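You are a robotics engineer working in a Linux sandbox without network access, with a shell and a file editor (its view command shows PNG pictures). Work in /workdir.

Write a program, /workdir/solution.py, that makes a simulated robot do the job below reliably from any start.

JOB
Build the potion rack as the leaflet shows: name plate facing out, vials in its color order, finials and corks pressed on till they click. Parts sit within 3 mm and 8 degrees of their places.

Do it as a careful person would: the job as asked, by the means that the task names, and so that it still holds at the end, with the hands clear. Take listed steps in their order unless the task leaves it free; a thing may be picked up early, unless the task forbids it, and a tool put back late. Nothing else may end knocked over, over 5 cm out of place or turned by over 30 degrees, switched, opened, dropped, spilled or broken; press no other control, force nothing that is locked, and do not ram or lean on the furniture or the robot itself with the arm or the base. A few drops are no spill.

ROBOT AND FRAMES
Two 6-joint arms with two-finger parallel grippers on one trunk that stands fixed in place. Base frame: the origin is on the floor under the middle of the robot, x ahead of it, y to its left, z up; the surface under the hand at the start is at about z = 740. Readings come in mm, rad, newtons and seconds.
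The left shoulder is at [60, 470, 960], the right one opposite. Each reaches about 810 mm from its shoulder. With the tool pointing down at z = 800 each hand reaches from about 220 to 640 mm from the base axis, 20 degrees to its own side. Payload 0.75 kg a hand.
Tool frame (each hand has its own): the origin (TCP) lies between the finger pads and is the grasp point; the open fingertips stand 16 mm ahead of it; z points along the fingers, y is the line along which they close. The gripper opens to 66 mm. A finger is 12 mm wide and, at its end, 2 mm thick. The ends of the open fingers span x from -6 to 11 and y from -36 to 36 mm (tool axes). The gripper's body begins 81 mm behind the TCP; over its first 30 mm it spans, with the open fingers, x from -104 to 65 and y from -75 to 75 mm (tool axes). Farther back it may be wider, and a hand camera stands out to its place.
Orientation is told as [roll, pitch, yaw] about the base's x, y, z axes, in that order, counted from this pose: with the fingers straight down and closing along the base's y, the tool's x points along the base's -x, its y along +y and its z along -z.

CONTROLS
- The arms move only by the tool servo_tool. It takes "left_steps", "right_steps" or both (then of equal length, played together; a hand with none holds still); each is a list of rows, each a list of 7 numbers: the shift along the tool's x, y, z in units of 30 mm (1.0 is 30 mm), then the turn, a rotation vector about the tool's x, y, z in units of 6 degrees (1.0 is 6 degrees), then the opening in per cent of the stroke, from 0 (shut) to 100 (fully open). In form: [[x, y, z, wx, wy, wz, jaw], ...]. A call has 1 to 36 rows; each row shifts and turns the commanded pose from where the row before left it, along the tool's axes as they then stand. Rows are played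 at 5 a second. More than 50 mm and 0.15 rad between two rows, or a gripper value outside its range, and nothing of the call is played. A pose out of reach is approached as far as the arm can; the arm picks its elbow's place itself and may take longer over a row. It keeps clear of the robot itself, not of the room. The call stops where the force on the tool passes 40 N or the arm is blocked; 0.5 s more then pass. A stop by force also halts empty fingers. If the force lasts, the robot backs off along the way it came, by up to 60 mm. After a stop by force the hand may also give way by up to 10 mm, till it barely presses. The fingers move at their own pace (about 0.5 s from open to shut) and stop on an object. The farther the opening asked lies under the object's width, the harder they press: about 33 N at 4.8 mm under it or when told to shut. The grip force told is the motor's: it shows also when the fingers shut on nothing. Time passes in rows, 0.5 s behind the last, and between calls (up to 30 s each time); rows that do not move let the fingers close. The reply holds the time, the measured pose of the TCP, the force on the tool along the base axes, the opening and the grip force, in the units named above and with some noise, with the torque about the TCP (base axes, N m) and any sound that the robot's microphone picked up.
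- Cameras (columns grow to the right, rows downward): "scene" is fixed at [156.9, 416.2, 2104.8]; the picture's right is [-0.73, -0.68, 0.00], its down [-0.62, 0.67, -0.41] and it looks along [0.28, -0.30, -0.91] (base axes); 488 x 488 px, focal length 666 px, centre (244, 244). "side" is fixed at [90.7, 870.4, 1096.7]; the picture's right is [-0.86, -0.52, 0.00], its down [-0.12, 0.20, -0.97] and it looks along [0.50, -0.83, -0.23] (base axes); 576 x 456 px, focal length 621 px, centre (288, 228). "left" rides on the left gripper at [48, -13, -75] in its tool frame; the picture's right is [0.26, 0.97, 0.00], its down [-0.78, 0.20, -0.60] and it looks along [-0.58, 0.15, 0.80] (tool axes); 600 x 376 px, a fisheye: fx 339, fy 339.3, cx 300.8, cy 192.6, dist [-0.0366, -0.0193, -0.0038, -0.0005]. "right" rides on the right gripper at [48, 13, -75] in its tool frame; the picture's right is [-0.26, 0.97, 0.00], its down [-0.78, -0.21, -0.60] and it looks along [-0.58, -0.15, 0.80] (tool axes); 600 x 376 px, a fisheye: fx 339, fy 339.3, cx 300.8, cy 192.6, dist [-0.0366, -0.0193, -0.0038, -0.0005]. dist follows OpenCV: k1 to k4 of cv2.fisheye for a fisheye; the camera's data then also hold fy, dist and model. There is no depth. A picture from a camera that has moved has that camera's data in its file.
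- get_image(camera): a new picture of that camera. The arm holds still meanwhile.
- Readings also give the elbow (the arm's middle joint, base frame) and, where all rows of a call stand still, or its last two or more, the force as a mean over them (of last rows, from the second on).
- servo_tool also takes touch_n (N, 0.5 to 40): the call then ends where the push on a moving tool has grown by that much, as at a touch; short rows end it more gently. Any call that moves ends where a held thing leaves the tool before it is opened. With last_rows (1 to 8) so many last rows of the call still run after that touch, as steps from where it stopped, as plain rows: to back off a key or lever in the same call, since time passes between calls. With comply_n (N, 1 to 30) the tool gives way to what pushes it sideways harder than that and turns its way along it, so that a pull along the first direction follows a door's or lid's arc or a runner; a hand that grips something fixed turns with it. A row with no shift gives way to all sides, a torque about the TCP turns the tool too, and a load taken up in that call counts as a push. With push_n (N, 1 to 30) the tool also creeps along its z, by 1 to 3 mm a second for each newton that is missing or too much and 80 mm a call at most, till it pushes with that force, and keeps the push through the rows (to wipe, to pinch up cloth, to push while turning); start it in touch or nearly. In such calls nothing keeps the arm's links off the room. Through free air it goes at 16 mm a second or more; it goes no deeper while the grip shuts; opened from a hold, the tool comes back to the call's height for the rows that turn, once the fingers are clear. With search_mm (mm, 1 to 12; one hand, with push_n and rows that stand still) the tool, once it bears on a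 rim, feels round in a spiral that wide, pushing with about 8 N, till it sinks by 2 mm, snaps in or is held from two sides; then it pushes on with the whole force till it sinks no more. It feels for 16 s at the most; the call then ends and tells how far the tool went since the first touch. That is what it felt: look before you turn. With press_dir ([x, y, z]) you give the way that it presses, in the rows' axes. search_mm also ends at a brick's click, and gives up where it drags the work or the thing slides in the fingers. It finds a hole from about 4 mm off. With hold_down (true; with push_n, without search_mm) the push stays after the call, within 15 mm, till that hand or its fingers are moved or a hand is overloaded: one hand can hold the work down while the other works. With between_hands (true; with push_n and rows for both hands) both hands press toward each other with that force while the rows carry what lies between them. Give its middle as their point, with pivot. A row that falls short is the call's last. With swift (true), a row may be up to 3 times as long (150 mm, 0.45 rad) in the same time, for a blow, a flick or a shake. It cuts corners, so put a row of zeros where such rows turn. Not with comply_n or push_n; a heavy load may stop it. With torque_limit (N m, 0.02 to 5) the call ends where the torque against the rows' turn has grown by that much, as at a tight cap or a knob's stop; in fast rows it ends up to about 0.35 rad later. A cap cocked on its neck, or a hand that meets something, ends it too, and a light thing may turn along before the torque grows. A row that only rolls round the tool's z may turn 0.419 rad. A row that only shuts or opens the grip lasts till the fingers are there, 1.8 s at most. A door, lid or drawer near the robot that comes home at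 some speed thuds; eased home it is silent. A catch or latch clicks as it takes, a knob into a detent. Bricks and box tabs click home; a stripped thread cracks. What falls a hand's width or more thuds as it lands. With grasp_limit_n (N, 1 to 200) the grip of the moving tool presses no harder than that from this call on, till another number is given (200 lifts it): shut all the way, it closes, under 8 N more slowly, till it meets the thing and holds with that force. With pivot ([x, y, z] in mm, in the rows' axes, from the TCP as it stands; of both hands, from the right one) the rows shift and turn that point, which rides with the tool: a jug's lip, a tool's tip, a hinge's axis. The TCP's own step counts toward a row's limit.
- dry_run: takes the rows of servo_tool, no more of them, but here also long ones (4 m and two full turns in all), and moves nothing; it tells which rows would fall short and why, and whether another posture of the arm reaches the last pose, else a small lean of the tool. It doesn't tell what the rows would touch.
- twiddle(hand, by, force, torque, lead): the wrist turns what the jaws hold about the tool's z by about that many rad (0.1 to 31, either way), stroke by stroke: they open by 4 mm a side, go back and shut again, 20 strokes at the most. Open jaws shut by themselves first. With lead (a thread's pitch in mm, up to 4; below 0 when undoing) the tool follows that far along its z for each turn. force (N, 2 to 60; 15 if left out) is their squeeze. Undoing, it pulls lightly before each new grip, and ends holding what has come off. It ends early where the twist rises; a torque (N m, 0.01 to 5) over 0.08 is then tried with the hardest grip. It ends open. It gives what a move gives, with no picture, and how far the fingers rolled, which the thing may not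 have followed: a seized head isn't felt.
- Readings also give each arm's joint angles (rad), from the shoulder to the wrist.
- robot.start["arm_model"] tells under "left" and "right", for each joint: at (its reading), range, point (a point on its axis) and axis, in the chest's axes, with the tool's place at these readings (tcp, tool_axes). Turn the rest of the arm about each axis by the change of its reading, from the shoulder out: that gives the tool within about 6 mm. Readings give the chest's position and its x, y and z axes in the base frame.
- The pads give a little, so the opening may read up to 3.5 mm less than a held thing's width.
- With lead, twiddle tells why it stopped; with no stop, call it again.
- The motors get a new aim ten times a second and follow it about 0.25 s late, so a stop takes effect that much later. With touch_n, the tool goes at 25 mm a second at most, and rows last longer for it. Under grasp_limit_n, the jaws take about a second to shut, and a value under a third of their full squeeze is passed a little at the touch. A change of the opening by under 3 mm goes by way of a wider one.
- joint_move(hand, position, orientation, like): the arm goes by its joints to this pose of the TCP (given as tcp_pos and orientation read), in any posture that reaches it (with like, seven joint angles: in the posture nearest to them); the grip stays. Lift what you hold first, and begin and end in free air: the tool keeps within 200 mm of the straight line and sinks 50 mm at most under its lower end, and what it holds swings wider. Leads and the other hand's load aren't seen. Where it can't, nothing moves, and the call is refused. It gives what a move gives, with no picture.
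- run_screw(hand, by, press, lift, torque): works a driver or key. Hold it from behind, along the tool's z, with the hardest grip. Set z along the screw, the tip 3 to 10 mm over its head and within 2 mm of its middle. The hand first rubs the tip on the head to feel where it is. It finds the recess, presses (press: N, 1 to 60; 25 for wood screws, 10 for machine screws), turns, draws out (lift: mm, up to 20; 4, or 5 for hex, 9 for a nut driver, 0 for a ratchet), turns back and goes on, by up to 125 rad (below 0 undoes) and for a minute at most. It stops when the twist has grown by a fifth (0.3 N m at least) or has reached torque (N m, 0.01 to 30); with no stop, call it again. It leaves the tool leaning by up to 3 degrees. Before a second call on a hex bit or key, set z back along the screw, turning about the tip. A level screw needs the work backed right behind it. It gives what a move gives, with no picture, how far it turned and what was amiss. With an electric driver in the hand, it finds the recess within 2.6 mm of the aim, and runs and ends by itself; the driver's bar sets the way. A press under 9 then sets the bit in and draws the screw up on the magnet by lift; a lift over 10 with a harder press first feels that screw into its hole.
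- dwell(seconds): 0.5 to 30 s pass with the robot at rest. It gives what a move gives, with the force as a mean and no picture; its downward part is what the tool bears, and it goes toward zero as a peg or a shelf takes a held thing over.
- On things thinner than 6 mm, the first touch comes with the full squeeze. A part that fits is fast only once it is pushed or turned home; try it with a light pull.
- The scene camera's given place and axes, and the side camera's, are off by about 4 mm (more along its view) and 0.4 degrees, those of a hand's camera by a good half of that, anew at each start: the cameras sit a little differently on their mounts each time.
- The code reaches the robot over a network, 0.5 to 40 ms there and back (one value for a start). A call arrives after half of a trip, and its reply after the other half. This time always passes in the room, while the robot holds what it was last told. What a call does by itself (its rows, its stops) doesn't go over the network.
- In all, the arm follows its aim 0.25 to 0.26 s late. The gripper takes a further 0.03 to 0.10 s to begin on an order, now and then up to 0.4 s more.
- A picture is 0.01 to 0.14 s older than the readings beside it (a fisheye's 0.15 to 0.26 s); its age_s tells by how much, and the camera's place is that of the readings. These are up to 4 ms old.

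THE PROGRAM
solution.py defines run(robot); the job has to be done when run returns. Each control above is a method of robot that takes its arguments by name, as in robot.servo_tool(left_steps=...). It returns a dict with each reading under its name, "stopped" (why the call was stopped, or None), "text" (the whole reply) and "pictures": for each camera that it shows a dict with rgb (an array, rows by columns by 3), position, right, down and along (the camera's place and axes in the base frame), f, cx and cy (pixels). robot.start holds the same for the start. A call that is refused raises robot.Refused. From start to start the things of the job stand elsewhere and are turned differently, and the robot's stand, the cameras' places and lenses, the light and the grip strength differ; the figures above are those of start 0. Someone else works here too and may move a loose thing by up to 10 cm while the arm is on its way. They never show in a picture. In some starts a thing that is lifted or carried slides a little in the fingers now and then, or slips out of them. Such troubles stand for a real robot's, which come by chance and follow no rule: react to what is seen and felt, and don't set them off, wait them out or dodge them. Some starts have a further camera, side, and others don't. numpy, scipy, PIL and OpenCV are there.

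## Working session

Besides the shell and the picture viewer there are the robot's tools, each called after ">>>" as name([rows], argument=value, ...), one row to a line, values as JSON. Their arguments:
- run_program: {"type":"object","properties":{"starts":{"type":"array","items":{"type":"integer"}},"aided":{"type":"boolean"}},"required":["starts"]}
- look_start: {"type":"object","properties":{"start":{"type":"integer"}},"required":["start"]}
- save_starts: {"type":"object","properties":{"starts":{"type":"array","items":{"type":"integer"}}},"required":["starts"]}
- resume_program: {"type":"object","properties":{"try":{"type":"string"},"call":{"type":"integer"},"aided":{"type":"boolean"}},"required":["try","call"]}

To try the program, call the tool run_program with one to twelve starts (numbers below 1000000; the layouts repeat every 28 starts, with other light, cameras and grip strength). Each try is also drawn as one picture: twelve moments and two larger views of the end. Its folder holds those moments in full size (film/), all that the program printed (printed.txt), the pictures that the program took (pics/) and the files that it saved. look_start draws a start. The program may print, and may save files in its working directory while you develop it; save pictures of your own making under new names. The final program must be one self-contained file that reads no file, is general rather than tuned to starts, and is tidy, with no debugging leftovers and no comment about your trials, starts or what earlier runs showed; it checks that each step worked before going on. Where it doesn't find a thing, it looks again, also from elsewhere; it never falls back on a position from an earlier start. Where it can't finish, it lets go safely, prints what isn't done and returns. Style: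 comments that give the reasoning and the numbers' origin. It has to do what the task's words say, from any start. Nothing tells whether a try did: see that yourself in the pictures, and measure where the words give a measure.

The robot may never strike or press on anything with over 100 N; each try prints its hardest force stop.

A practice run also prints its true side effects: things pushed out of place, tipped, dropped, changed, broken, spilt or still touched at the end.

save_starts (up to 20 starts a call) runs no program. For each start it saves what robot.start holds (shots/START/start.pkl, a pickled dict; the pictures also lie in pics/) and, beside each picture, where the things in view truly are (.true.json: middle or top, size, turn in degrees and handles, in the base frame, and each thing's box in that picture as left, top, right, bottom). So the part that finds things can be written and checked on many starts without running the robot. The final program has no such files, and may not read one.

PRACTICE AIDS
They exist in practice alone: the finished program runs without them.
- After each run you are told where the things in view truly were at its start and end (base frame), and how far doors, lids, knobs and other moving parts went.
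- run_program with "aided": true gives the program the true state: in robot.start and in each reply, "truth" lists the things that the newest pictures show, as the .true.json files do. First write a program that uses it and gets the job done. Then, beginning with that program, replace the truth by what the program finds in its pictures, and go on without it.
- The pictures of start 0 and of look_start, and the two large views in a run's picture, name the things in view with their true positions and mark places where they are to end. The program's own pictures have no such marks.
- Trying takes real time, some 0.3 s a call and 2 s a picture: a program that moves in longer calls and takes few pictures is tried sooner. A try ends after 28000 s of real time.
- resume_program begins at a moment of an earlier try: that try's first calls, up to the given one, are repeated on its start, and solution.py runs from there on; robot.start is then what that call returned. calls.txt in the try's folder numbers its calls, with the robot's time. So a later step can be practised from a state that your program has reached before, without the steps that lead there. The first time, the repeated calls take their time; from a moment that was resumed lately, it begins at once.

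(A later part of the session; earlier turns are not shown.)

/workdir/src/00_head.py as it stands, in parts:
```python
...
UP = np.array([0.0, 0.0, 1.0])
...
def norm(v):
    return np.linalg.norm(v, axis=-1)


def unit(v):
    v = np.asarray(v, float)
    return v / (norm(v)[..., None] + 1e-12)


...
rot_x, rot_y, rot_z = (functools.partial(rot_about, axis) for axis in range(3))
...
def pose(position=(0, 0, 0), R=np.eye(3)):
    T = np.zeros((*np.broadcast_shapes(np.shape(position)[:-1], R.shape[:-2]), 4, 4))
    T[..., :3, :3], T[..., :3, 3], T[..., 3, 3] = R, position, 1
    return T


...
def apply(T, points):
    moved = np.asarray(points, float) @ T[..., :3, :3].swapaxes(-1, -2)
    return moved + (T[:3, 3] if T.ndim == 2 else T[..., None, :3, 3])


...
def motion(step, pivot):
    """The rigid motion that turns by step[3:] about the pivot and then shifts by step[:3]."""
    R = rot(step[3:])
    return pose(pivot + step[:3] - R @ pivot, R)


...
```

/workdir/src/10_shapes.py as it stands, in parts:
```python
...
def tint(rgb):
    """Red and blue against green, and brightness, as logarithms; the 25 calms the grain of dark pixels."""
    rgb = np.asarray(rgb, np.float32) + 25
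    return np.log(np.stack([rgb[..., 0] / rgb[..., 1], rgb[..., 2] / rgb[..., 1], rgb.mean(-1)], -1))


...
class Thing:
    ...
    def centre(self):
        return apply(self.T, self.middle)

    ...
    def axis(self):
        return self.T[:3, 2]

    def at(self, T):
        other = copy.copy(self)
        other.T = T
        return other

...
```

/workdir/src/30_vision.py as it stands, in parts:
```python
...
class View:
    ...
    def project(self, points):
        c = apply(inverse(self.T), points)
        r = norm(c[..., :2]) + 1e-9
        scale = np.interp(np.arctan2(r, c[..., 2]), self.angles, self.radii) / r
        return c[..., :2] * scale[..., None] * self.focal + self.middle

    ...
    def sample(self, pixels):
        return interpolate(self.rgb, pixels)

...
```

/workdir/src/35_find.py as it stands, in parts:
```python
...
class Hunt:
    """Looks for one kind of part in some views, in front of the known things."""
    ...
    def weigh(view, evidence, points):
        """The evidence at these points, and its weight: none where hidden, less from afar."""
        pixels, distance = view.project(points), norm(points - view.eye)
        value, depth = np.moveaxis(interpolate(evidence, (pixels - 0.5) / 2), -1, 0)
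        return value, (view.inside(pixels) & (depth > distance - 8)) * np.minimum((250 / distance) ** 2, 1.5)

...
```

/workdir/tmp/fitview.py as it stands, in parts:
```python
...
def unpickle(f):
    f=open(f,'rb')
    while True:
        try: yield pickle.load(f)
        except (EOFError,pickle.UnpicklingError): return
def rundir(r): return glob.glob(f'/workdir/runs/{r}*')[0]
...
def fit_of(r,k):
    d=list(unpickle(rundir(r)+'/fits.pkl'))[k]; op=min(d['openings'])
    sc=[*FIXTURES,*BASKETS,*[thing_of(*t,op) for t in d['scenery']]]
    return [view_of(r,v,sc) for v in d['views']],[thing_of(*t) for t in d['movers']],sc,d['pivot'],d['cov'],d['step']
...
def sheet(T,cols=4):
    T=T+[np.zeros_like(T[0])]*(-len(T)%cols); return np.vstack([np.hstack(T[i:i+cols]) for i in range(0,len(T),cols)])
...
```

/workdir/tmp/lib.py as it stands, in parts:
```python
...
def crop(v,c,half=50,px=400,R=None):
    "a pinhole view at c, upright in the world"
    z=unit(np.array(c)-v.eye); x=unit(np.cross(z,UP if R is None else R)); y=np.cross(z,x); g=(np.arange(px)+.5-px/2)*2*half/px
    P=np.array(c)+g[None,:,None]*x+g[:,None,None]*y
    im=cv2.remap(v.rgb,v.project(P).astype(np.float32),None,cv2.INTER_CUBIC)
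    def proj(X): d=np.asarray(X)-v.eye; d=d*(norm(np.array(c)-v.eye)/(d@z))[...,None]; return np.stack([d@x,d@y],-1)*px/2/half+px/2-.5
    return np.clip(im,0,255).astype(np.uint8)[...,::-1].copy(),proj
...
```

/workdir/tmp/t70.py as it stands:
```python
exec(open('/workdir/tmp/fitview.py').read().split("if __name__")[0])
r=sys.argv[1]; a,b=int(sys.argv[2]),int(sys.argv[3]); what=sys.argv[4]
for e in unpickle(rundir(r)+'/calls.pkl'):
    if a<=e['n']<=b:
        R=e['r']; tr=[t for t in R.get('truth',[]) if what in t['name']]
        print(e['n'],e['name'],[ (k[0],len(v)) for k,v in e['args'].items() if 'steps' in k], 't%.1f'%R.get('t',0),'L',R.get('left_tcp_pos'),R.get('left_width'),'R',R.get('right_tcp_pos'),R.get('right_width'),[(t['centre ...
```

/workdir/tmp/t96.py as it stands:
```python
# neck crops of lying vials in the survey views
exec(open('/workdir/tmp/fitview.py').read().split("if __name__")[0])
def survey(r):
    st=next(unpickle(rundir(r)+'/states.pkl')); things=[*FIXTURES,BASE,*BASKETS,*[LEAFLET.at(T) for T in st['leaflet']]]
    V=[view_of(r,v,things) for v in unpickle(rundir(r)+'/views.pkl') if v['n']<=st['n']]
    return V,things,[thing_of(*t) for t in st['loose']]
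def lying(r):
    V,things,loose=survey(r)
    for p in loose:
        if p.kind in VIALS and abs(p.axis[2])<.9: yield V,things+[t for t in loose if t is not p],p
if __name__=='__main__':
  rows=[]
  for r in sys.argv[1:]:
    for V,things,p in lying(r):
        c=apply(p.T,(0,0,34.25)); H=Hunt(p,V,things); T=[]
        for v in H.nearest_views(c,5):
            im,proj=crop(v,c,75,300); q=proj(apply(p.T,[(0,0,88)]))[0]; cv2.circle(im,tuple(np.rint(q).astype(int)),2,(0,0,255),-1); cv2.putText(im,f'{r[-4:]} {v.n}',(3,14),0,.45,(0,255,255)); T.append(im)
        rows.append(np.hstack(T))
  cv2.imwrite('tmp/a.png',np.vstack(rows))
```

```bash
cd /workdir && for s in 111 87 92 94 99 107 109 110; do echo "== $s"; grep -E 'SETBACK' runs/021_start$s/log.txt | cut -c1-150; done; echo; awk '$1>=1125 && $1<=1147' runs/021_start94/log.txt | cut -c1-200; echo; awk '$1>=148 && $1<=165' runs/021_start94/log.txt | cut -c1-200
```

```text
== 111
== 87
 520   868 !! SETBACK the hand doesn't get to the cork
== 92
 258   436 !! SETBACK the finial was not caught
 688  1270 !! SETBACK the cork was not caught
== 94
 162   266 !! SETBACK the left arm stopped: stopped in row 11 (left hand): the held thing left the tool; the commanded pose is now the measured one
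 819  1319 !! SETBACK the cork doesn't go in
 928  1466 !! SETBACK the cork doesn't go in
1009  1582 !! SETBACK the cork doesn't go in
1116  1729 !! SETBACK the cork isn't seen in its place
1127  1757 !! SETBACK no way to bring the cork to its place
1145  1829 !! SETBACK the left arm stopped: stopped in row 2 (left hand): the force on the tool passed its limit at 40 N (the readings are from after 
1147  1833 !! SETBACK no way to bring the cork to its place
== 99
== 107
== 109
 315   527 !! SETBACK the yellow has slipped too far in the fingers
 406   701 !! SETBACK the yellow isn't home yet
 781  1291 !! SETBACK the cork doesn't go in
 921  1500 !! SETBACK the cork doesn't go in
 969  1575 !! SETBACK the cork isn't home yet
1025  1662 !! SETBACK the cork isn't home yet
1081  1732 !! SETBACK the cork isn't home yet
1105  1761 !! SETBACK the cork isn't home yet
1143  1827 !! SETBACK the cork isn't home yet
== 110
 129   195 !! SETBACK the plate doesn't go in
 570   963 !! SETBACK the purple was not caught

1127  1757    recovered; lost []
1127  1757 == NO PLAN cork [63.5 63.0 763.4] [-0.9 0.1 -0.3]
1127  1757 !! SETBACK no way to bring the cork to its place
1128  1774 NUDGED right [-0.2 -1.1 -4.0]
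1139  1796   look left board 1.00 n 460 rack 0.50 n 111 [-1.4 0.3 -1.5 | -0.2 -0.2 0.0] slid [0.0 0.0 0.0]
1139  1796    recovered; lost []
1139  1796 == PLAN cork [63.9 61.7 761.6] tilt 90 left cost 20.7 pick [59.8 62.2 770.6] h-2 t0 put [-114.0 82.0 770.5] h0 t0 spot 15.7s
1143  1824 confirm cork fit#113 [1143] share 0.59 n 24 [0.2 0.4 0.0 | -0.1 -0.1 0.4] | est-true [0.1 0.1 -0.3] tilt 90
1145  1829 TEXT stops so far: 1, the hardest at 40 N | stopped in row 2 (left hand): the force on the tool passed its limit at 40 N (the readings are from after the stop); the commanded pose is now th
1145  1829 !! SETBACK the left arm stopped: stopped in row 2 (left hand): the force on the tool passed its limit at 40 N (the readings are from after the stop); the commanded pose is now the measured 
1146  1832 TEXT stops so far: 1, the hardest at 40 N
1147  1833 TEXT stops so far: 1, the hardest at 40 N
1147  1833    recovered; lost []
1147  1833 == NO PLAN cork [63.9 61.7 761.6] [-1.0 0.3 -0.0]
1147  1833 !! SETBACK no way to bring the cork to its place

 150   246 measure post 2 fit#13 [148, 150] share 0.68 n 127 [0.0 -0.0 0.0 | -0.5 0.2 0.0] in hand [21.1 0.5 35.7]
 150   246 is [0.3 -0.5 -0.4 | -0.7 0.3 0.0] rack [0.8 -0.7 -0.0 | 0.0 0.0 -0.3] | est-true [0.6 -0.8 -1.4] tilt 1
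 156   252 left post rack [0.7 -0.9 -0.0 | 0.0 0.0 -0.3] fit#14 [154, 156] share 0.75 n 149 [0.4 0.0 -1.2 | 0.7 -0.5 0.0] | est-true [0.3 -0.9 -1.2] tilt 0
 156   252 == PLAN rail [120.0 25.0 765.0] tilt 0 left cost 4.2 pick [121.4 144.0 779.6] h0 t9 put [2.7 118.1 824.6] h0 t9 SEAT 3.0s
 159   260 confirm rail fit#15 [159] share 0.90 n 161 [-0.2 0.2 -0.2 | 0.0 0.0 -0.0] | est-true [-0.2 0.2 -0.2] tilt 0
 160   262 at [-1.3 -1.4 -0.8 | -0.1 0.4 0.0]
 161   264 gripped 39.90 | est-true [2.7 0.2 -0.7] tilt 0
 162   266 TEXT stopped in row 11 (left hand): the held thing left the tool; the commanded pose is now the measured one
 162   266 !! SETBACK the left arm stopped: stopped in row 11 (left hand): the held thing left the tool; the commanded pose is now the measured one
```

```bash
cd /workdir && OMP_NUM_THREADS=1 timeout 100 python3 tmp/t70.py 021_start94 155 166 rail | cut -c1-220; OMP_NUM_THREADS=1 timeout 100 python3 tmp/t70.py 021_start94 1138 1146 cork | cut -c1-260
```

```text
155 dwell [] t251.8 L [477.7, -86.3, 852.5] 33.0 R [408.2, -190.6, 856.5] 65.8 [([600.0, 60.0, 765.0], 0)] 
156 get_image [] t0.0 L None None R None None [([600.0, 60.0, 765.0], 0)] 
157 servo_tool [('l', 13)] t258.5 L [592.0, 176.5, 881.1] 56.1 R [408.0, -190.8, 856.0] 65.8 [([600.0, 60.0, 765.0], 0)] 
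158 dwell [] t259.5 L [592.0, 176.5, 881.6] 56.1 R [408.0, -190.8, 856.0] 65.8 [([600.0, 60.0, 765.0], 0)] 
159 get_image [] t0.0 L None None R None None [([600.0, 60.0, 765.0], 0)] 
160 servo_tool [('l', 9)] t262.1 L [599.5, 176.5, 779.7] 56.1 R [407.9, -190.8, 855.9] 65.8 [([600.0, 60.0, 765.0], 0)] 
161 servo_tool [('l', 1)] t263.5 L [600.1, 176.9, 778.9] 39.9 R [407.9, -190.8, 855.8] 65.8 [([598.0, 59.0, 765.0], 0)] 
162 servo_tool [('l', 13)] t266.2 L [513.6, 151.6, 857.3] 0.2 R [407.9, -190.9, 855.6] 65.8 [([605.0, 64.0, 765.0], 0)] stopped in row 11 (left hand): the held thing left the tool; the commanded pose is now the measured 
163 servo_tool [('l', 1)] t267.3 L [513.9, 150.6, 857.2] 56.4 R [407.9, -190.9, 855.7] 65.8 [([605.0, 64.0, 765.0], 0)] 
164 servo_tool [('l', 3)] t268.4 L [514.1, 150.5, 857.3] 56.4 R [408.0, -190.9, 855.7] 65.8 [([605.0, 64.0, 765.0], 0)] 
165 servo_tool [('r', 3)] t269.5 L [514.2, 150.5, 857.3] 56.4 R [408.0, -190.9, 855.7] 65.8 [([605.0, 64.0, 765.0], 0)] 
166 servo_tool [('l', 18)] t273.7 L [253.4, 513.3, 997.5] 66.0 R [408.1, -190.8, 855.8] 65.8 [([605.0, 64.0, 765.0], 0)] 
1138 dwell [] t1795.7 L [467.1, 54.4, 922.7] 65.9 R [247.1, -439.1, 997.6] 66.0 [([481.0, -51.0, 855.0], 0), ([482.0, -8.0, 855.0], 0)] 
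1139 get_image [] t0.0 L None None R None None [([481.0, -51.0, 855.0], 0), ([482.0, -8.0, 855.0], 0)] 
1140 servo_tool [('l', 36)] t1820.9 L [516.3, 95.4, 891.4] 34.2 R [246.5, -439.2, 997.5] 66.0 [([481.0, -51.0, 855.0], 0), ([482.0, -8.0, 855.0], 0)] 
1141 servo_tool [('l', 8)] t1823.0 L [525.3, 103.0, 884.5] 34.2 R [246.5, -439.2, 997.5] 66.0 [([481.0, -51.0, 855.0], 0), ([482.0, -8.0, 855.0], 0)] 
1142 dwell [] t1824.0 L [525.4, 103.1, 884.4] 34.2 R [246.5, -439.2, 997.5] 66.0 [([481.0, -51.0, 855.0], 0), ([482.0, -8.0, 855.0], 0)] 
1143 get_image [] t0.0 L None None R None None [([481.0, -51.0, 855.0], 0), ([482.0, -8.0, 855.0], 0)] 
1144 servo_tool [('l', 14)] t1827.9 L [543.9, 90.3, 791.7] 34.2 R [246.5, -439.2, 997.6] 66.0 [([481.0, -51.0, 855.0], 0), ([482.0, -8.0, 855.0], 0)] 
1145 servo_tool [('l', 2)] t1829.0 L [538.1, 96.3, 768.5] 34.2 R [246.5, -439.2, 997.6] 66.0 [([481.0, -51.0, 855.0], 0), ([482.0, -8.0, 855.0], 0)] stopped in row 2 (left hand): the force on the tool passed its limit at 40 N (the readings are from after the s
1146 servo_tool [('l', 10)] t1831.6 L [535.4, 98.9, 838.0] 34.2 R [246.4, -439.2, 997.6] 66.0 [([481.0, -51.0, 855.0], 0), ([482.0, -8.0, 855.0], 0)] 
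```

```bash
cd /workdir && awk '$1>=508 && $1<=530' runs/021_start87/log.txt | cut -c1-200; OMP_NUM_THREADS=1 timeout 100 python3 tmp/t93.py 021_start87 515 521 left | cut -c1-220;  OMP_NUM_THREADS=1 timeout 100 python3 tmp/t93.py 021_start94 1141 1146 left | cut -c1-220; cat tmp/t93.py
```

```text
 512   846 left cork rack [1.5 -3.5 0.0 | -0.0 -0.0 0.9] fit#52 [510, 512] share 0.96 n 47 [-0.3 1.0 -0.3 | 0.0 -0.8 -0.0] | est-true [-0.3 0.5 0.7] tilt 0
 512   846 == PLAN cork [-150.3 -189.3 763.0] tilt 0 right cost 1.8 pick [-156.2 -191.4 781.7] h19 t22 put [-0.4 -9.4 874.7] h72 t22 SEAT 2.1s
 516   864 confirm cork fit#53 [516] share 1.00 n 15 [0.7 0.0 0.0 | 0.0 0.0 0.0] | est-true [0.4 -0.3 0.0] tilt 0
 520   868 at [-1.2 -0.3 8.4 | -0.2 0.3 0.3]
 520   868 !! SETBACK the hand doesn't get to the cork
 522   870    recovered; lost []
 522   870 == PLAN cork [-150.3 -189.3 763.0] tilt 0 left cost 1.8 pick [-150.8 -183.1 781.7] h-85 t22 put [5.7 85.3 874.7] h-152 t22 SEAT 2.3s
 526   888 confirm cork fit#54 [526] share 1.00 n 15 [0.9 0.0 0.0 | 0.0 0.0 -0.0] | est-true [0.6 -0.3 0.0] tilt 0
 527   890 at [-1.3 0.5 -0.8 | 0.4 -0.4 -0.6]
 528   891 gripped 19.40 | est-true [-0.5 -1.4 -1.2] tilt 0
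515 {'seconds': 0.5} {'stopped': None, 'text': 't: 863.5\nleft_tcp_pos: [351.7, 73.9, 939.1]\nleft_orientation: [0.058, -0.534, -1.129]\nleft_ft_force: [0.2, 1.1, 0.5]\nleft_mean force: [-0.69, 1.02, 0.46]\nleft_moment: 
516 {'camera': 'right'} {'stopped': None, 'text': 'taken', 'taken': ''}
517 865.9 [351.7, 73.9, 939.1] [ 52.4  11.9   0.  104.    5.3  33.7 -15. ] [0.0, -0.5, 0.8] [0 0 0]
518 866.6 [351.7, 73.9, 939.1] [ 52.4  11.9   0.  104.    5.3  33.7 -15. ] [-0.2, 1.4, -0.3] [0 0 0]
519 867.3 [351.7, 73.9, 939.0] [ 52.4  11.9   0.  104.    5.3  33.7 -15. ] [0.1, -0.3, 0.2] [0 0 0]
520 868.0 [351.7, 73.8, 939.0] [ 52.4  11.9   0.  104.    5.3  33.7 -15. ] [-0.8, 0.9, 1.1] [0 0 0]
521 869.2 [351.7, 73.8, 939.0] [ 52.4  11.9   0.  104.    5.3  33.7 -15. ] [-1.1, 0.6, 0.5] [-0. -0. -0.]
1141 1823.0 [525.3, 103.0, 884.5] [  38.    58.2    0.    28.6    0.6   91.2 -141. ] [-1.9, 2.2, 0.3] [11.5 -5.1  5.2]
1142 {'seconds': 0.5} {'stopped': None, 'text': 't: 1824.0\nleft_tcp_pos: [525.4, 103.1, 884.4]\nleft_orientation: [0.03, 0.019, -3.124]\nleft_ft_force: [-1.3, 1.7, 0.3]\nleft_mean force: [-1.78, 1.31, 0.69]\nleft_moment
1143 {'camera': 'left'} {'stopped': None, 'text': 'taken', 'taken': ''}
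1144 1827.9 [543.9, 90.3, 791.7] [  37.9   68.8    0.    25.5    0.7   81.5 -140.6] [-5.6, 4.2, 4.3] [ 10.6   5.3 114.9]
1145 1829.0 [538.1, 96.3, 768.5] [  37.9   69.     0.    29.4    0.5   79.1 -140.8] [7.1, -4.1, 5.3] [-6.6 -8.2 20.4]
1146 1831.6 [535.4, 98.9, 838.0] [  37.8   62.7    0.    28.7    0.5   85.9 -140.8] [10.2, -7.9, -1.5] [  1.6   2.4 -82.8]
exec(open('/workdir/tmp/fitview.py').read().split("if __name__")[0])
r=sys.argv[1]; a,b=int(sys.argv[2]),int(sys.argv[3]); s=sys.argv[4]
for e in unpickle(rundir(r)+'/calls.pkl'):
    if a<=e['n']<=b:
        R=e['r']
        if e['name']=='servo_tool': print(e['n'],R['t'],R[s+'_tcp_pos'],np.round(np.array(R[s+'_joint angles'])/DEG,1),R[s+'_ft_force'],np.round(np.sum(e['args'].get(s+'_steps',[[0]*7]),0)[:3]*30,1))
        else: print(e['n'],e['args'],{k:v for k,v in R.items() if k!='truth'})
```

```bash
cd /workdir && awk '$1>=52 && $1<=160' runs/021_start110/log.txt | cut -c1-170 | head -90
```

```text
  56   104 measure plate 2 fit#1 [53, 56] share 0.71 n 98 [0.1 -1.0 -0.5 | -0.2 0.1 -0.3] in hand [-1.2 0.2 34.9]
  56   104 is [1.9 -2.8 15.9 | -0.6 0.2 -0.4] rack [0.0 -0.1 -0.0 | 0.0 0.0 -0.0] | est-true [0.0 -0.8 -0.6] tilt 1
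  57   106 hover 0.3 [0.3 0.4 -0.2 | 0.1 0.0 -0.3]
  58   109 slid [3.4 -2.9 -3.9] [5.7 4.2 8.4]
  59   110 dip [3.3 -2.9 -4.0] [-0.2 0.2 8.9] True
  60   113 down [3.3 1.9 5.9 | 0.5 -0.7 -0.0] [0.2 -0.5 10.7]
  61   114 press 3 [3.2 2.1 5.9 | 0.7 -0.6 -0.1] [-2.9 -5.3 15.0]
  66   118 measure plate 2 fit#2 [64, 66] share 0.80 n 86 [-0.0 0.2 1.1 | -0.4 0.0 0.2] in hand [-1.3 0.1 35.0]
  66   118 is [2.1 2.3 6.9 | 0.1 -0.7 0.1] rack [0.1 0.1 -0.0 | 0.0 0.0 -0.0] | est-true [0.0 -0.6 -0.6] tilt 1
  68   121 hover 0.8 [-1.0 -0.6 -2.5 | -0.1 0.5 -0.2]
  69   124 slid [1.9 -0.5 -1.7] [-8.1 -7.3 2.7]
  70   125 dip [1.2 -0.1 -2.9] [-2.4 -2.5 7.1] True
  71   128 down [3.0 2.1 6.5 | 0.8 -0.2 -0.4] [3.1 1.6 13.5]
  72   130 press 3 [1.8 1.1 -1.6 | 0.1 -0.1 -0.1] [4.5 4.1 16.8]
  77   133 measure plate 2 fit#3 [75, 77] share 0.85 n 89 [0.2 -0.1 8.1 | 0.7 0.4 0.6] in hand [-0.2 0.0 26.9]
  77   133 is [3.0 1.1 6.5 | 0.6 0.6 0.4] rack [0.0 0.3 -0.0 | 0.0 0.0 -0.1] | est-true [0.2 -0.8 -1.0] tilt 0
  81   138 hover 0.9 [0.4 -0.0 2.8 | -0.9 -0.2 0.1]
  82   140 slid [1.9 -1.3 -4.5] [2.1 -0.8 8.0]
  83   142 dip [1.8 -0.9 -4.6] [-3.7 -5.1 13.9] True
  84   145 down [2.5 0.7 4.9 | 0.3 -0.5 0.1] [-0.2 -2.2 15.5]
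  85   146 press 3 [2.5 1.2 3.1 | 0.7 -0.6 -0.0] [1.2 0.2 14.5]
  91   151 measure plate 2 fit#4 [88, 91] share 0.72 n 64 [-0.2 -0.6 3.6 | -0.2 -0.6 -0.4] in hand [-0.3 0.1 23.3]
  91   151 is [1.8 1.4 6.8 | 0.4 -1.0 -0.4] rack [-0.2 0.0 -0.0 | 0.0 0.0 -0.1] | est-true [0.3 -0.7 -0.7] tilt 1
  94   156 hover 0.4 [-1.0 -0.8 -1.2 | -0.6 -0.3 -0.1]
  95   158 slid [1.1 0.5 -2.3] [0.5 0.2 4.1]
  96   159 dip [1.0 -0.5 -4.2] [0.2 -0.9 9.0] True
  97   162 down [-0.1 -1.2 1.7 | -0.0 -0.3 0.1] [-4.8 -6.4 9.5]
  98   164 press 3 [0.1 -1.0 1.5 | -0.1 -0.1 -0.0] [-1.3 -1.8 15.0]
 103   167 measure plate 2 fit#5 [101, 103] share 0.79 n 52 [0.3 -0.6 0.7 | 3.1 -0.1 -0.3] in hand [0.1 0.4 22.7]
 103   167 is [0.0 0.2 2.3 | 3.0 -0.3 -0.4] rack [-0.6 -0.3 -0.0 | 0.0 0.0 -0.1] | est-true [0.3 -0.9 -0.2] tilt 3
 104   169 down [0.6 1.1 2.2 | 0.0 -0.0 -0.2] [-8.5 -10.7 11.0]
 105   170 press 3 [0.7 1.2 2.0 | 0.1 -0.2 -0.2] [-2.9 -4.4 15.7]
 111   177 measure plate 2 fit#6 [108, 111] share 0.94 n 80 [-0.2 0.1 -0.8 | 0.4 -0.3 -0.1] in hand [0.0 0.1 23.5]
 111   177 is [0.5 0.3 1.7 | 0.5 -0.6 -0.4] rack [-0.8 0.0 -0.0 | 0.0 0.0 -0.0] | est-true [0.5 -0.8 -0.8] tilt 0
 112   179 down [0.7 0.5 1.5 | 0.3 -0.2 -0.0] [-8.0 -9.3 10.3]
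 113   180 press 3 [0.8 0.7 1.5 | 0.2 -0.1 -0.0] [4.2 2.7 15.0]
 119   185 measure plate 2 fit#7 [116, 119] share 0.88 n 56 [0.0 0.3 0.3 | -0.2 -0.1 -0.2] in hand [0.3 0.2 23.2]
 119   185 is [0.3 0.5 1.8 | 0.3 -0.4 0.0] rack [-0.5 0.3 -0.0 | 0.0 0.0 -0.0] | est-true [-0.3 -0.3 -0.7] tilt 0
 120   187 down [0.5 0.8 1.7 | 0.3 -0.3 -0.1] [-1.9 -4.4 11.5]
 121   188 press 3 [0.4 0.8 1.8 | 0.3 -0.1 -0.0] [-3.3 -7.0 13.9]
 126   191 measure plate 2 fit#8 [124, 126] share 0.87 n 61 [-0.1 -0.0 0.0 | -0.2 -0.2 0.1] in hand [0.3 0.2 23.3]
 126   191 is [0.1 0.4 1.9 | 0.1 -0.4 0.0] rack [-0.5 0.5 -0.0 | 0.0 0.0 -0.1] | est-true [-0.5 -0.2 -0.6] tilt 1
 127   193 down [0.3 0.4 1.7 | 0.2 -0.2 0.3] [-8.6 -11.1 11.1]
 128   194 press 3 [0.2 0.5 1.6 | 0.2 -0.1 0.2] [-2.8 -4.6 13.4]
 129   195 !! SETBACK the plate doesn't go in
 132   199    recovered; lost []
 132   199 == PLAN plate [-40.5 0.7 780.3] tilt 0 right cost 0.5 pick [-40.6 1.1 798.8] h89 t15 put [-40.5 1.1 797.0] h89 t15 SEAT 4.0s
 136   214   look right board 0.89 n 217 rack 0.98 n 128 [0.8 -0.6 0.4 | -0.1 -0.2 0.1] slid [1.3 0.3 0.0]
 136   214 confirm plate fit#9 [136] share 0.78 n 25 [0.3 -0.4 -0.0 | 0.0 -0.0 0.2] | est-true [-0.2 -0.7 1.3] tilt 0
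 139   218 at [-0.6 -0.1 -0.2 | -0.7 0.5 0.2]
 140   219 gripped 4.10 | est-true [-0.5 0.2 1.5] tilt 0
 145   226 measure plate 2 fit#10 [142, 145] share 0.75 n 53 [-0.4 -0.1 -2.0 | -0.9 -0.2 0.2] in hand [10.7 0.7 35.9]
 145   226 is [-0.0 -0.2 0.2 | -0.4 0.0 0.4] rack [0.3 0.8 -0.0 | 0.0 0.0 -0.0] | est-true [0.3 -0.3 -0.3] tilt 0
 151   231 left plate rack [0.5 0.7 -0.0 | 0.0 0.0 0.0] fit#11 [149, 151] share 0.75 n 80 [-0.3 0.1 -0.2 | -0.1 -0.2 0.5] | est-true [0.1 -0.2 -0.7] tilt 0
 151   231 == PLAN post [-180.3 103.6 773.0] tilt 0 left cost 0.0 pick [-178.3 105.9 781.0] h-108 t0 put [2.8 121.0 799.0] h114 t0 SEAT 4.9s
 155   247 confirm post fit#12 [155] share 0.63 n 43 [0.1 -0.5 0.0 | -0.0 -0.0 0.0] | est-true [-0.1 0.1 0.0] tilt 0
 159   253 at [0.9 -1.7 1.5 | 0.1 0.1 -0.0]
 160   254 gripped 18.50 | est-true [-0.2 -0.2 0.2] tilt 0
```

```bash
cd /workdir && OMP_NUM_THREADS=1 timeout 100 python3 tmp/t93.py 021_start87 517 521 right | cut -c1-220; OMP_NUM_THREADS=1 timeout 100 python3 tmp/t70.py 021_start87 516 521 cork | cut -c1-260; cat > tmp/t97.py <<'E'
exec(open('/workdir/tmp/fitview.py').read().split("if __name__")[0])
r=sys.argv[1]
for e in unpickle(rundir(r)+'/calls.pkl'):
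    if e['n']==int(sys.argv[2]):
        for t in e['r']['truth']: print(t['name'],t['centre'],t['tilt'],end=' ; ')
        print(); print(e['r']['text'][:1500])
E
python3 tmp/t97.py 021_start87 520 | cut -c1-900 | head -1; python3 tmp/t97.py 021_start94 1144 | cut -c1-1200 | head -1; ls runs/021_start94/pics | tail -4; ls runs/021_start87/pics | sed -n 1,3p
```

```text
517 865.9 [275.0, -152.4, 790.4] [  64.5   19.7    0.   126.2  -44.2   24.3 -101.2] [0.2, 0.3, 1.9] [-41.2  -4.9  87.8]
518 866.6 [274.9, -152.5, 790.2] [  64.5   19.7    0.   126.2  -44.2   24.3 -101.2] [1.1, 1.2, 1.5] [-2.4 -0.1  7.6]
519 867.3 [274.9, -152.7, 790.1] [  64.5   19.7    0.   126.2  -44.2   24.3 -101.2] [0.3, 1.2, 1.0] [-1.8  0.1  6.6]
520 868.0 [274.8, -152.8, 790.0] [  64.5   19.7    0.   126.2  -44.2   24.3 -101.2] [0.0, 0.4, 0.8] [-1.7 -0.   6.6]
521 869.2 [274.9, -153.2, 789.8] [  64.5   19.7    0.   126.2  -44.2   24.2 -101.2] [-0.3, 0.6, 1.5] [0 0 0]
516 get_image [] t0.0 L None None R None None [([432.0, -11.0, 855.0], 0), ([575.0, -293.0, 763.0], 0)] 
517 servo_tool [('r', 9)] t865.9 L [351.7, 73.9, 939.1] 66.0 R [275.0, -152.4, 790.4] 34.4 [([432.0, -11.0, 855.0], 0), ([575.0, -293.0, 763.0], 0)] 
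518 servo_tool [('r', 2)] t866.6 L [351.7, 73.9, 939.1] 66.0 R [274.9, -152.5, 790.2] 34.4 [([432.0, -11.0, 855.0], 0), ([575.0, -293.0, 763.0], 0)] 
519 servo_tool [('r', 2)] t867.3 L [351.7, 73.9, 939.0] 66.0 R [274.9, -152.7, 790.1] 34.4 [([432.0, -11.0, 855.0], 0), ([575.0, -293.0, 763.0], 0)] 
520 servo_tool [('r', 2)] t868.0 L [351.7, 73.8, 939.0] 66.0 R [274.8, -152.8, 790.0] 34.4 [([432.0, -11.0, 855.0], 0), ([575.0, -293.0, 763.0], 0)] 
521 servo_tool [('l', 3)] t869.2 L [351.7, 73.8, 939.0] 66.0 R [274.9, -153.2, 789.8] 34.4 [([432.0, -11.0, 855.0], 0), ([575.0, -293.0, 763.0], 0)] 
name plate [391.0, 31.0, 779.0] 0 ; rack rail [431.0, 31.0, 809.0] 0 ; turned post [433.0, -91.0, 791.0] 0 ; turned post [430.0, 153.0, 791.0] 0 ; red vial [430.0, 117.0, 809.0] 0 ; yellow vial [431.0, 74.0, 809.0] 0 ; green vial [431.0, 31.0, 809.0] 0 ; blue vial [432.0, -11.0, 809.0] 0 ; purple vial [432.0, -55.0, 809.0] 0 ; acorn finial [430.0, 153.0, 829.0] 0 ; acorn finial [433.0, -91.0, 829.0] 0 ; cork stopper [432.0, -11.0, 855.0] 0 ; cork stopper [575.0, -293.0, 763.0] 0 ; cork stopper [269.0, -315.0, 752.0] 0 ; cork stopper [280.0, -154.0, 763.0] 0 ; cork stopper [432.0, -55.0, 855.0] 0 ; 
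name plate [443.0, 36.0, 779.0] 0 ; rack rail [482.0, 36.0, 809.0] 0 ; turned post [482.0, -86.0, 791.0] 0 ; turned post [483.0, 157.0, 791.0] 0 ; red vial [482.0, 122.0, 812.0] 12 ; yellow vial [482.0, 78.0, 809.0] 0 ; green vial [482.0, 35.0, 809.0] 0 ; blue vial [482.0, -8.0, 809.0] 0 ; purple vial [481.0, -51.0, 809.0] 0 ; acorn finial [483.0, 157.0, 829.0] 0 ; acorn finial [482.0, -86.0, 829.0] 0 ; cork stopper [481.0, -51.0, 855.0] 0 ; cork stopper [482.0, -8.0, 855.0] 0 ; cork stopper [482.0, 35.0, 855.0] 0 ; cork stopper [482.0, 78.0, 855.0] 0 ; cork stopper [618.0, 40.0, 762.0] 90 ; 
978_right.json
978_right.png
996_left.json
996_left.png
000_left.json
000_left.png
000_right.json
```

```bash
cd /workdir && grep -l -E 'PLAN (red|yellow|green|blue|purple) .* tilt ([3-9][0-9]|1[0-9][0-9])' runs/0[12]*/log.txt | while read f; do grep -A3 -E 'PLAN (red|yellow|green|blue|purple) .* tilt ([3-9][0-9]|1[0-9][0-9]) ' $f | grep -E 'confirm' | sed "s|^|$(dirname $f | cut -d/ -f2) |" | cut -c1-150; done; sed -n 1,60p tmp/fitview.py | cut -c1-260
```

```text
017_start5  325   658 confirm green fit#39 [325] share 0.88 n 102 [0.2 0.0 -0.2 | 1.6 0.0 0.7] | est-true [-0.4 0.2 1.2] tilt 90
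017_start5  341   696 confirm green fit#41 [341] share 0.98 n 107 [-0.8 6.9 0.5 | -0.0 1.4 1.9] | est-true [-0.7 -1.1 1.9] tilt 90
017_start5  369   748 confirm blue fit#45 [369] share 0.86 n 32 [-0.2 1.0 -0.0 | 0.5 -0.0 0.1] | est-true [0.2 1.0 1.4] tilt 90
019_start63  329   642 confirm blue fit#42 [329] share 0.99 n 104 [0.3 -0.3 0.1 | -0.1 -1.0 0.1] | est-true [0.8 -0.1 1.3] tilt 50
019_start63  346   685 confirm blue fit#44 [346] share 0.94 n 80 [1.0 0.1 -0.4 | 0.1 -0.1 -0.6] | est-true [1.1 0.3 -1.0] tilt 90
019_start72  210   400 confirm red fit#26 [210] share 0.81 n 46 [-0.9 2.9 0.3 | 0.1 -0.5 -0.9] | est-true [0.0 2.3 1.6] tilt 85
019_start72  227   454 confirm red fit#28 [227] share 0.66 n 82 [2.4 1.7 0.0 | -0.0 3.5 2.1] | est-true [2.9 2.0 0.6] tilt 90
019_start72  242   492 confirm red fit#30 [242] share 0.73 n 52 [1.1 0.8 -0.0 | -0.0 -0.1 -0.3] | est-true [1.0 -0.3 -0.3] tilt 90
020_start104  329   606 confirm blue fit#41 [329] share 0.88 n 56 [0.1 0.0 0.5 | -1.1 -0.1 -0.4] | est-true [-0.5 -0.2 1.1] tilt 90
020_start104  346   649 confirm blue fit#43 [346] share 0.94 n 113 [0.3 -0.7 0.0 | -2.0 -0.0 -0.3] | est-true [0.3 -0.8 0.9] tilt 90
021_start109  284   480 confirm yellow fit#27 [284] share 0.45 n 13 [0.0 -0.2 -0.2 | -0.6 -0.0 0.4] | est-true [1.2 -19.3 1.7] tilt 90
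021_start109  333   576 confirm yellow fit#31 [333] share 0.42 n 41 [-0.3 0.3 0.4 | -0.0 -0.0 0.2] | est-true [-19.4 1.8 0.5] tilt 90
021_start110  565   956 confirm purple fit#55 [565] share 0.58 n 62 [-0.0 0.1 0.0 | -0.2 0.0 0.9] | est-true [-0.0 0.2 1.2] tilt 90
021_start110  582   996 confirm purple fit#56 [582] share 0.98 n 115 [0.1 0.3 0.6 | 1.0 0.4 -0.1] | est-true [-0.0 0.3 1.3] tilt 90
exec(open('/workdir/tmp/lib.py').read())
def unpickle(f):
    f=open(f,'rb')
    while True:
        try: yield pickle.load(f)
        except (EOFError,pickle.UnpicklingError): return
def rundir(r): return glob.glob(f'/workdir/runs/{r}*')[0]
def thing_of(kind,T,opening=66):
    K={**KINDS,'bar':BASE,'leaflet':LEAFLET,'trunk':TRUNK,'limb':LIMB}
    return (fingers(opening) if kind=='fingers' else hand(round(opening)) if kind=='hand' else K[kind]).at(T)
@functools.cache
def picmap(r):
    N=[e['n'] for e in unpickle(rundir(r)+'/calls.pkl') if e['name']=='get_image']; P=sorted((f for f in glob.glob(rundir(r)+'/pics/*.png') if '/000_' not in f),key=lambda f:int(f.split('/')[-1].split('_')[0]))
    if len(N)!=len(P): print('pics',len(N),len(P))
    return dict(zip(N[::-1],P[::-1]))
def picfile(r,n): return picmap(r)[n]
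def view_of(r,d,things=()):
    f=picfile(r,d['n']); p=json.load(open(f[:-3]+'json')); p['rgb']=cv2.imread(f)[...,::-1]
    v=View(p); v.T=d['T']; v.own=[thing_of(k,T,d['opening']) for k,T in d['own']]; v.n=d['n']; v.side=d['side']; v.balance([*FIXTURES,*things]); return v
def fit_of(r,k):
    d=list(unpickle(rundir(r)+'/fits.pkl'))[k]; op=min(d['openings'])
    sc=[*FIXTURES,*BASKETS,*[thing_of(*t,op) for t in d['scenery']]]
    return [view_of(r,v,sc) for v in d['views']],[thing_of(*t) for t in d['movers']],sc,d['pivot'],d['cov'],d['step']
def tiles(r,k,half=55,px=400,refit=True):
    V,M,S,p,cov,step=fit_of(r,k); f=Fit(V,M,S,p,cov); out=[]
    if not refit: f.step=step
    c=apply(f.M,M[0].centre)
    for v in V:
        im,proj=crop(v,c,half,px); im=(255*(im/255)**.8).astype(np.uint8)
        g=copy.copy(f); g.views=[v]; keep=f.step.copy(); g.refine(1.0)
        if hasattr(g,'found'):
            P=v.eye+v.rays(g.pixels)*100
            for q,ok in zip(proj(P),g.found): cv2.circle(im,tuple(np.rint(q).astype(int)),1,(0,255,0) if ok else (0,0,255),-1)
        cv2.putText(im,f'#{k} {v.n}{v.side[0]} {g.share:.2f}',(3,14),0,.45,(0,255,255)); out.append(im)
    return out
def sheet(T,cols=4):
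    T=T+[np.zeros_like(T[0])]*(-len(T)%cols); return np.vstack([np.hstack(T[i:i+cols]) for i in range(0,len(T),cols)])
if __name__=='__main__':
    T=[t for k in sys.argv[3:] for t in tiles(sys.argv[1],int(k),float(sys.argv[2]))]; cv2.imwrite('/workdir/tmp/a.png',sheet(T,min(4,len(T))))
```

```bash
cd /workdir && cat > tmp/t98.py <<'E'
# confirm views of lying vials
exec(open('/workdir/tmp/fitview.py').read().split("if __name__")[0])
CASES=[('017_start5',39),('017_start5',41),('017_start5',45),('019_start63',42),('019_start63',44),('019_start72',26),('019_start72',28),('019_start72',30),('020_start104',41),('020_start104',43),('021_start109',27),('021_start109',31),('021_start110',55),('021_start110',56)]
def case(r,k):
    V,M,S,p,cov,step=fit_of(r,k); return V,M[0].at(motion(step,p)@M[0].T),S
if __name__=='__main__':
  T=[]
  for r,k in CASES:
    V,p,S=case(r,k); c=apply(p.T,(0,0,34.25)); v=V[0]
    im,proj=crop(v,c,75,300); q=proj(apply(p.T,[(0,0,88)]))[0]; cv2.circle(im,tuple(np.rint(q).astype(int)),2,(0,0,255),-1); cv2.putText(im,f'{r[-4:]} {v.n}',(3,14),0,.45,(0,255,255)); T.append(im)
  cv2.imwrite('tmp/a.png',sheet(T,5))
E
OMP_NUM_THREADS=1 timeout 300 python3 tmp/t98.py
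```

```text
(no output)
```

View /workdir/tmp/a.png

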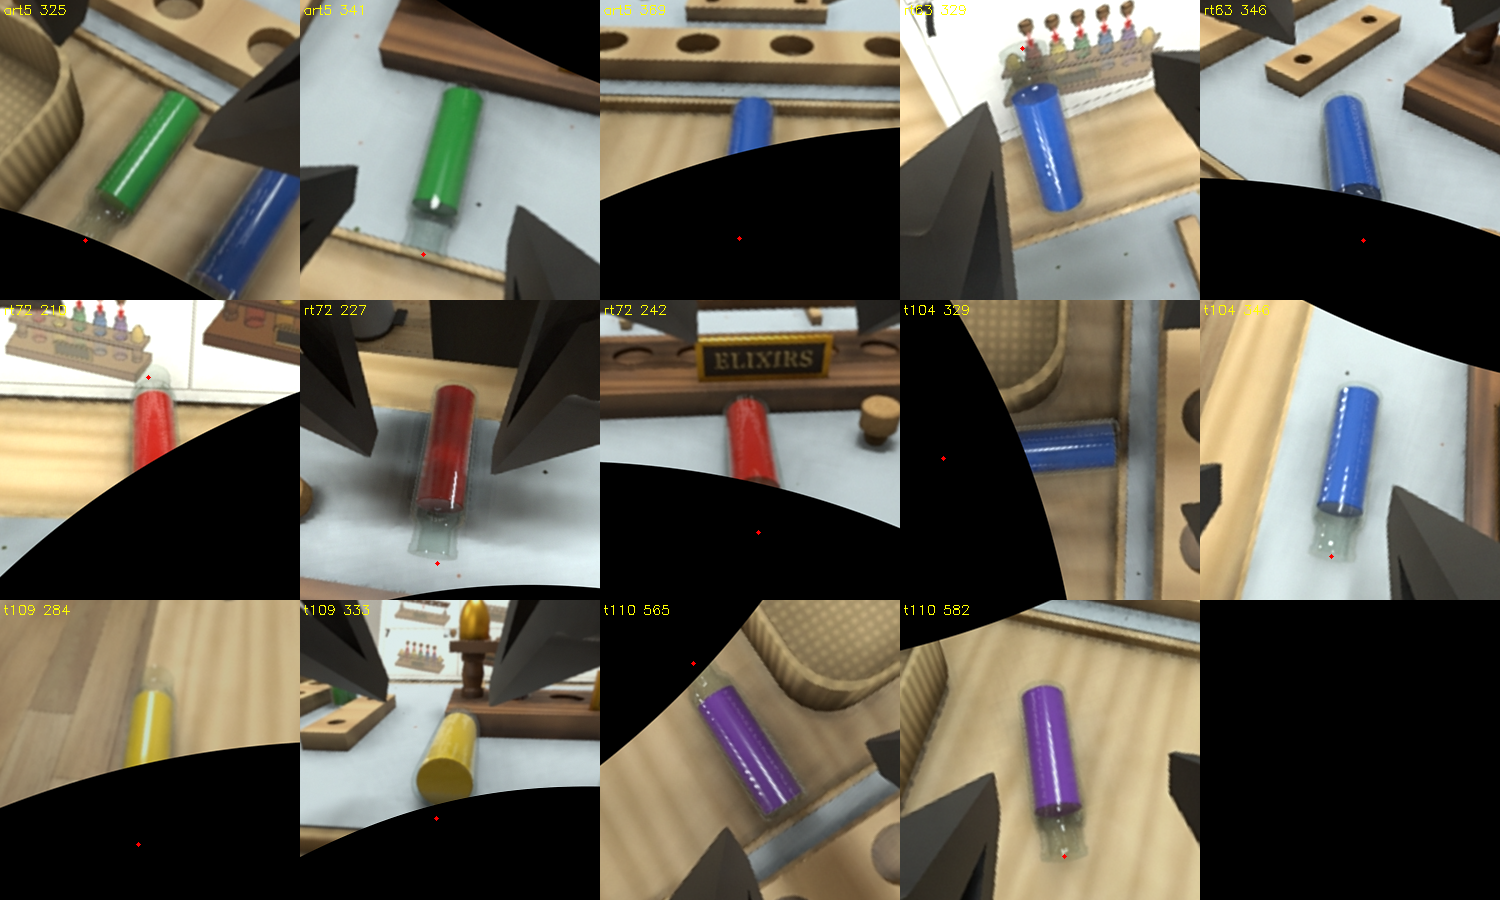

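```bash
cd /workdir && cat > tmp/t99.py <<'E'
# neck votes
exec(open('/workdir/tmp/t96.py').read().split("if __name__=='__main__':\n  rows")[0])
def parts_of(H,thing):
    out=[]
    neck=apply(thing.T, np.outer(np.r_[np.linspace(72, 86, 8),94,97,100], UP))
    for view, evidence in H.views:
        side = unit(np.cross(thing.axis, view.eye - neck[0]))
        points = neck[:, None] + np.outer((-19, -16, -7, -3, 3, 7, 16, 19), side)
        t = tint(view.sample(view.project(points)))
        w = H.weigh(view, evidence, points[:8])[1].min() * norm(np.cross(thing.axis, unit(view.eye - neck[0])))
        if w>0:
            m=lambda a:np.median(a.reshape(-1,3),0)
            out.append((view.n,w,m(t[:8,:2])-m(t[:8,2:6]),m(t[:8,6:])-m(t[:8,2:6]),m(t[8:,2:6])-m(t[:8,2:6])))
    return out
if __name__=='__main__':
  for r in sys.argv[1:]:
    for V,things,p in lying(r):
        H=Hunt(p,V,things); print(r,p.kind,p.centre.round(),p.axis.round(2))
        for th in (p,p.at(p.T@pose(2*H.middle,rot_y(np.pi)))):
            o=parts_of(H,th)
            print('  ',' '.join('%.1f(%d %d %d|%d)'%(w,1000*a[0],1000*b[0],1000*c[0],100*np.median([a[2],b[2],c[2]])) for n,w,a,b,c in o))
E
for r in 017_start5 019_start63 019_start72 020_start104 021_start109 021_start110 020_start74 020_start58; do OMP_NUM_THREADS=1 timeout 300 python3 tmp/t99.py $r 2>&1 | tail -9; done
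```

```text
017_start5 green [ 28. 380. 754.] [-0.01  1.   -0.02]
   0.2(53 58 54|16) 0.8(62 51 57|30) 0.6(48 56 54|24) 0.4(55 108 62|20) 0.0(337 324 151|25) 0.0(276 275 94|24)
   0.5(7 0 215|4)
017_start5 blue [-32. 386. 754.] [ 0.03  1.   -0.  ]
   0.2(46 39 42|18) 0.7(52 43 61|27) 0.4(50 62 66|13) 0.0(168 177 112|30) 0.0(160 177 83|28)
   0.7(-10 13 6|17) 0.5(-117 54 0|-17)
019_start63 blue [210. 167. 778.] [ 0.77 -0.01  0.63]
   0.3(-7 40 -14|28) 0.2(32 99 30|23) 0.1(36 127 36|14) 0.2(166 154 38|-19) 0.1(121 143 35|-11)
   
019_start72 red [210. 118. 757.] [0.99 0.06 0.09]
   0.1(-198 -201 -211|27) 0.2(150 24 51|18) 0.1(-17 -101 -107|23) 0.1(32 -5 -58|5) 0.1(49 136 31|15) 0.1(71 95 2|-9)
   
020_start104 blue [ 45. 376. 754.] [-0.12  0.99 -0.02]
   0.8(75 84 60|30) 0.6(71 94 67|30)
   0.5(6 0 225|3)
021_start109 yellow [-191.  356.  755.] [ 0.03 -1.    0.  ]
   0.9(-9 23 -3|1)
   0.2(52 -5 14|8) 0.8(-59 59 60|26) 0.7(95 58 51|14)
021_start110 purple [ 33. 379. 754.] [ 0.02  1.   -0.02]
   0.8(50 66 59|28) 0.6(63 58 57|25) 0.4(60 133 56|20)
   0.5(1 0 228|-1)
```

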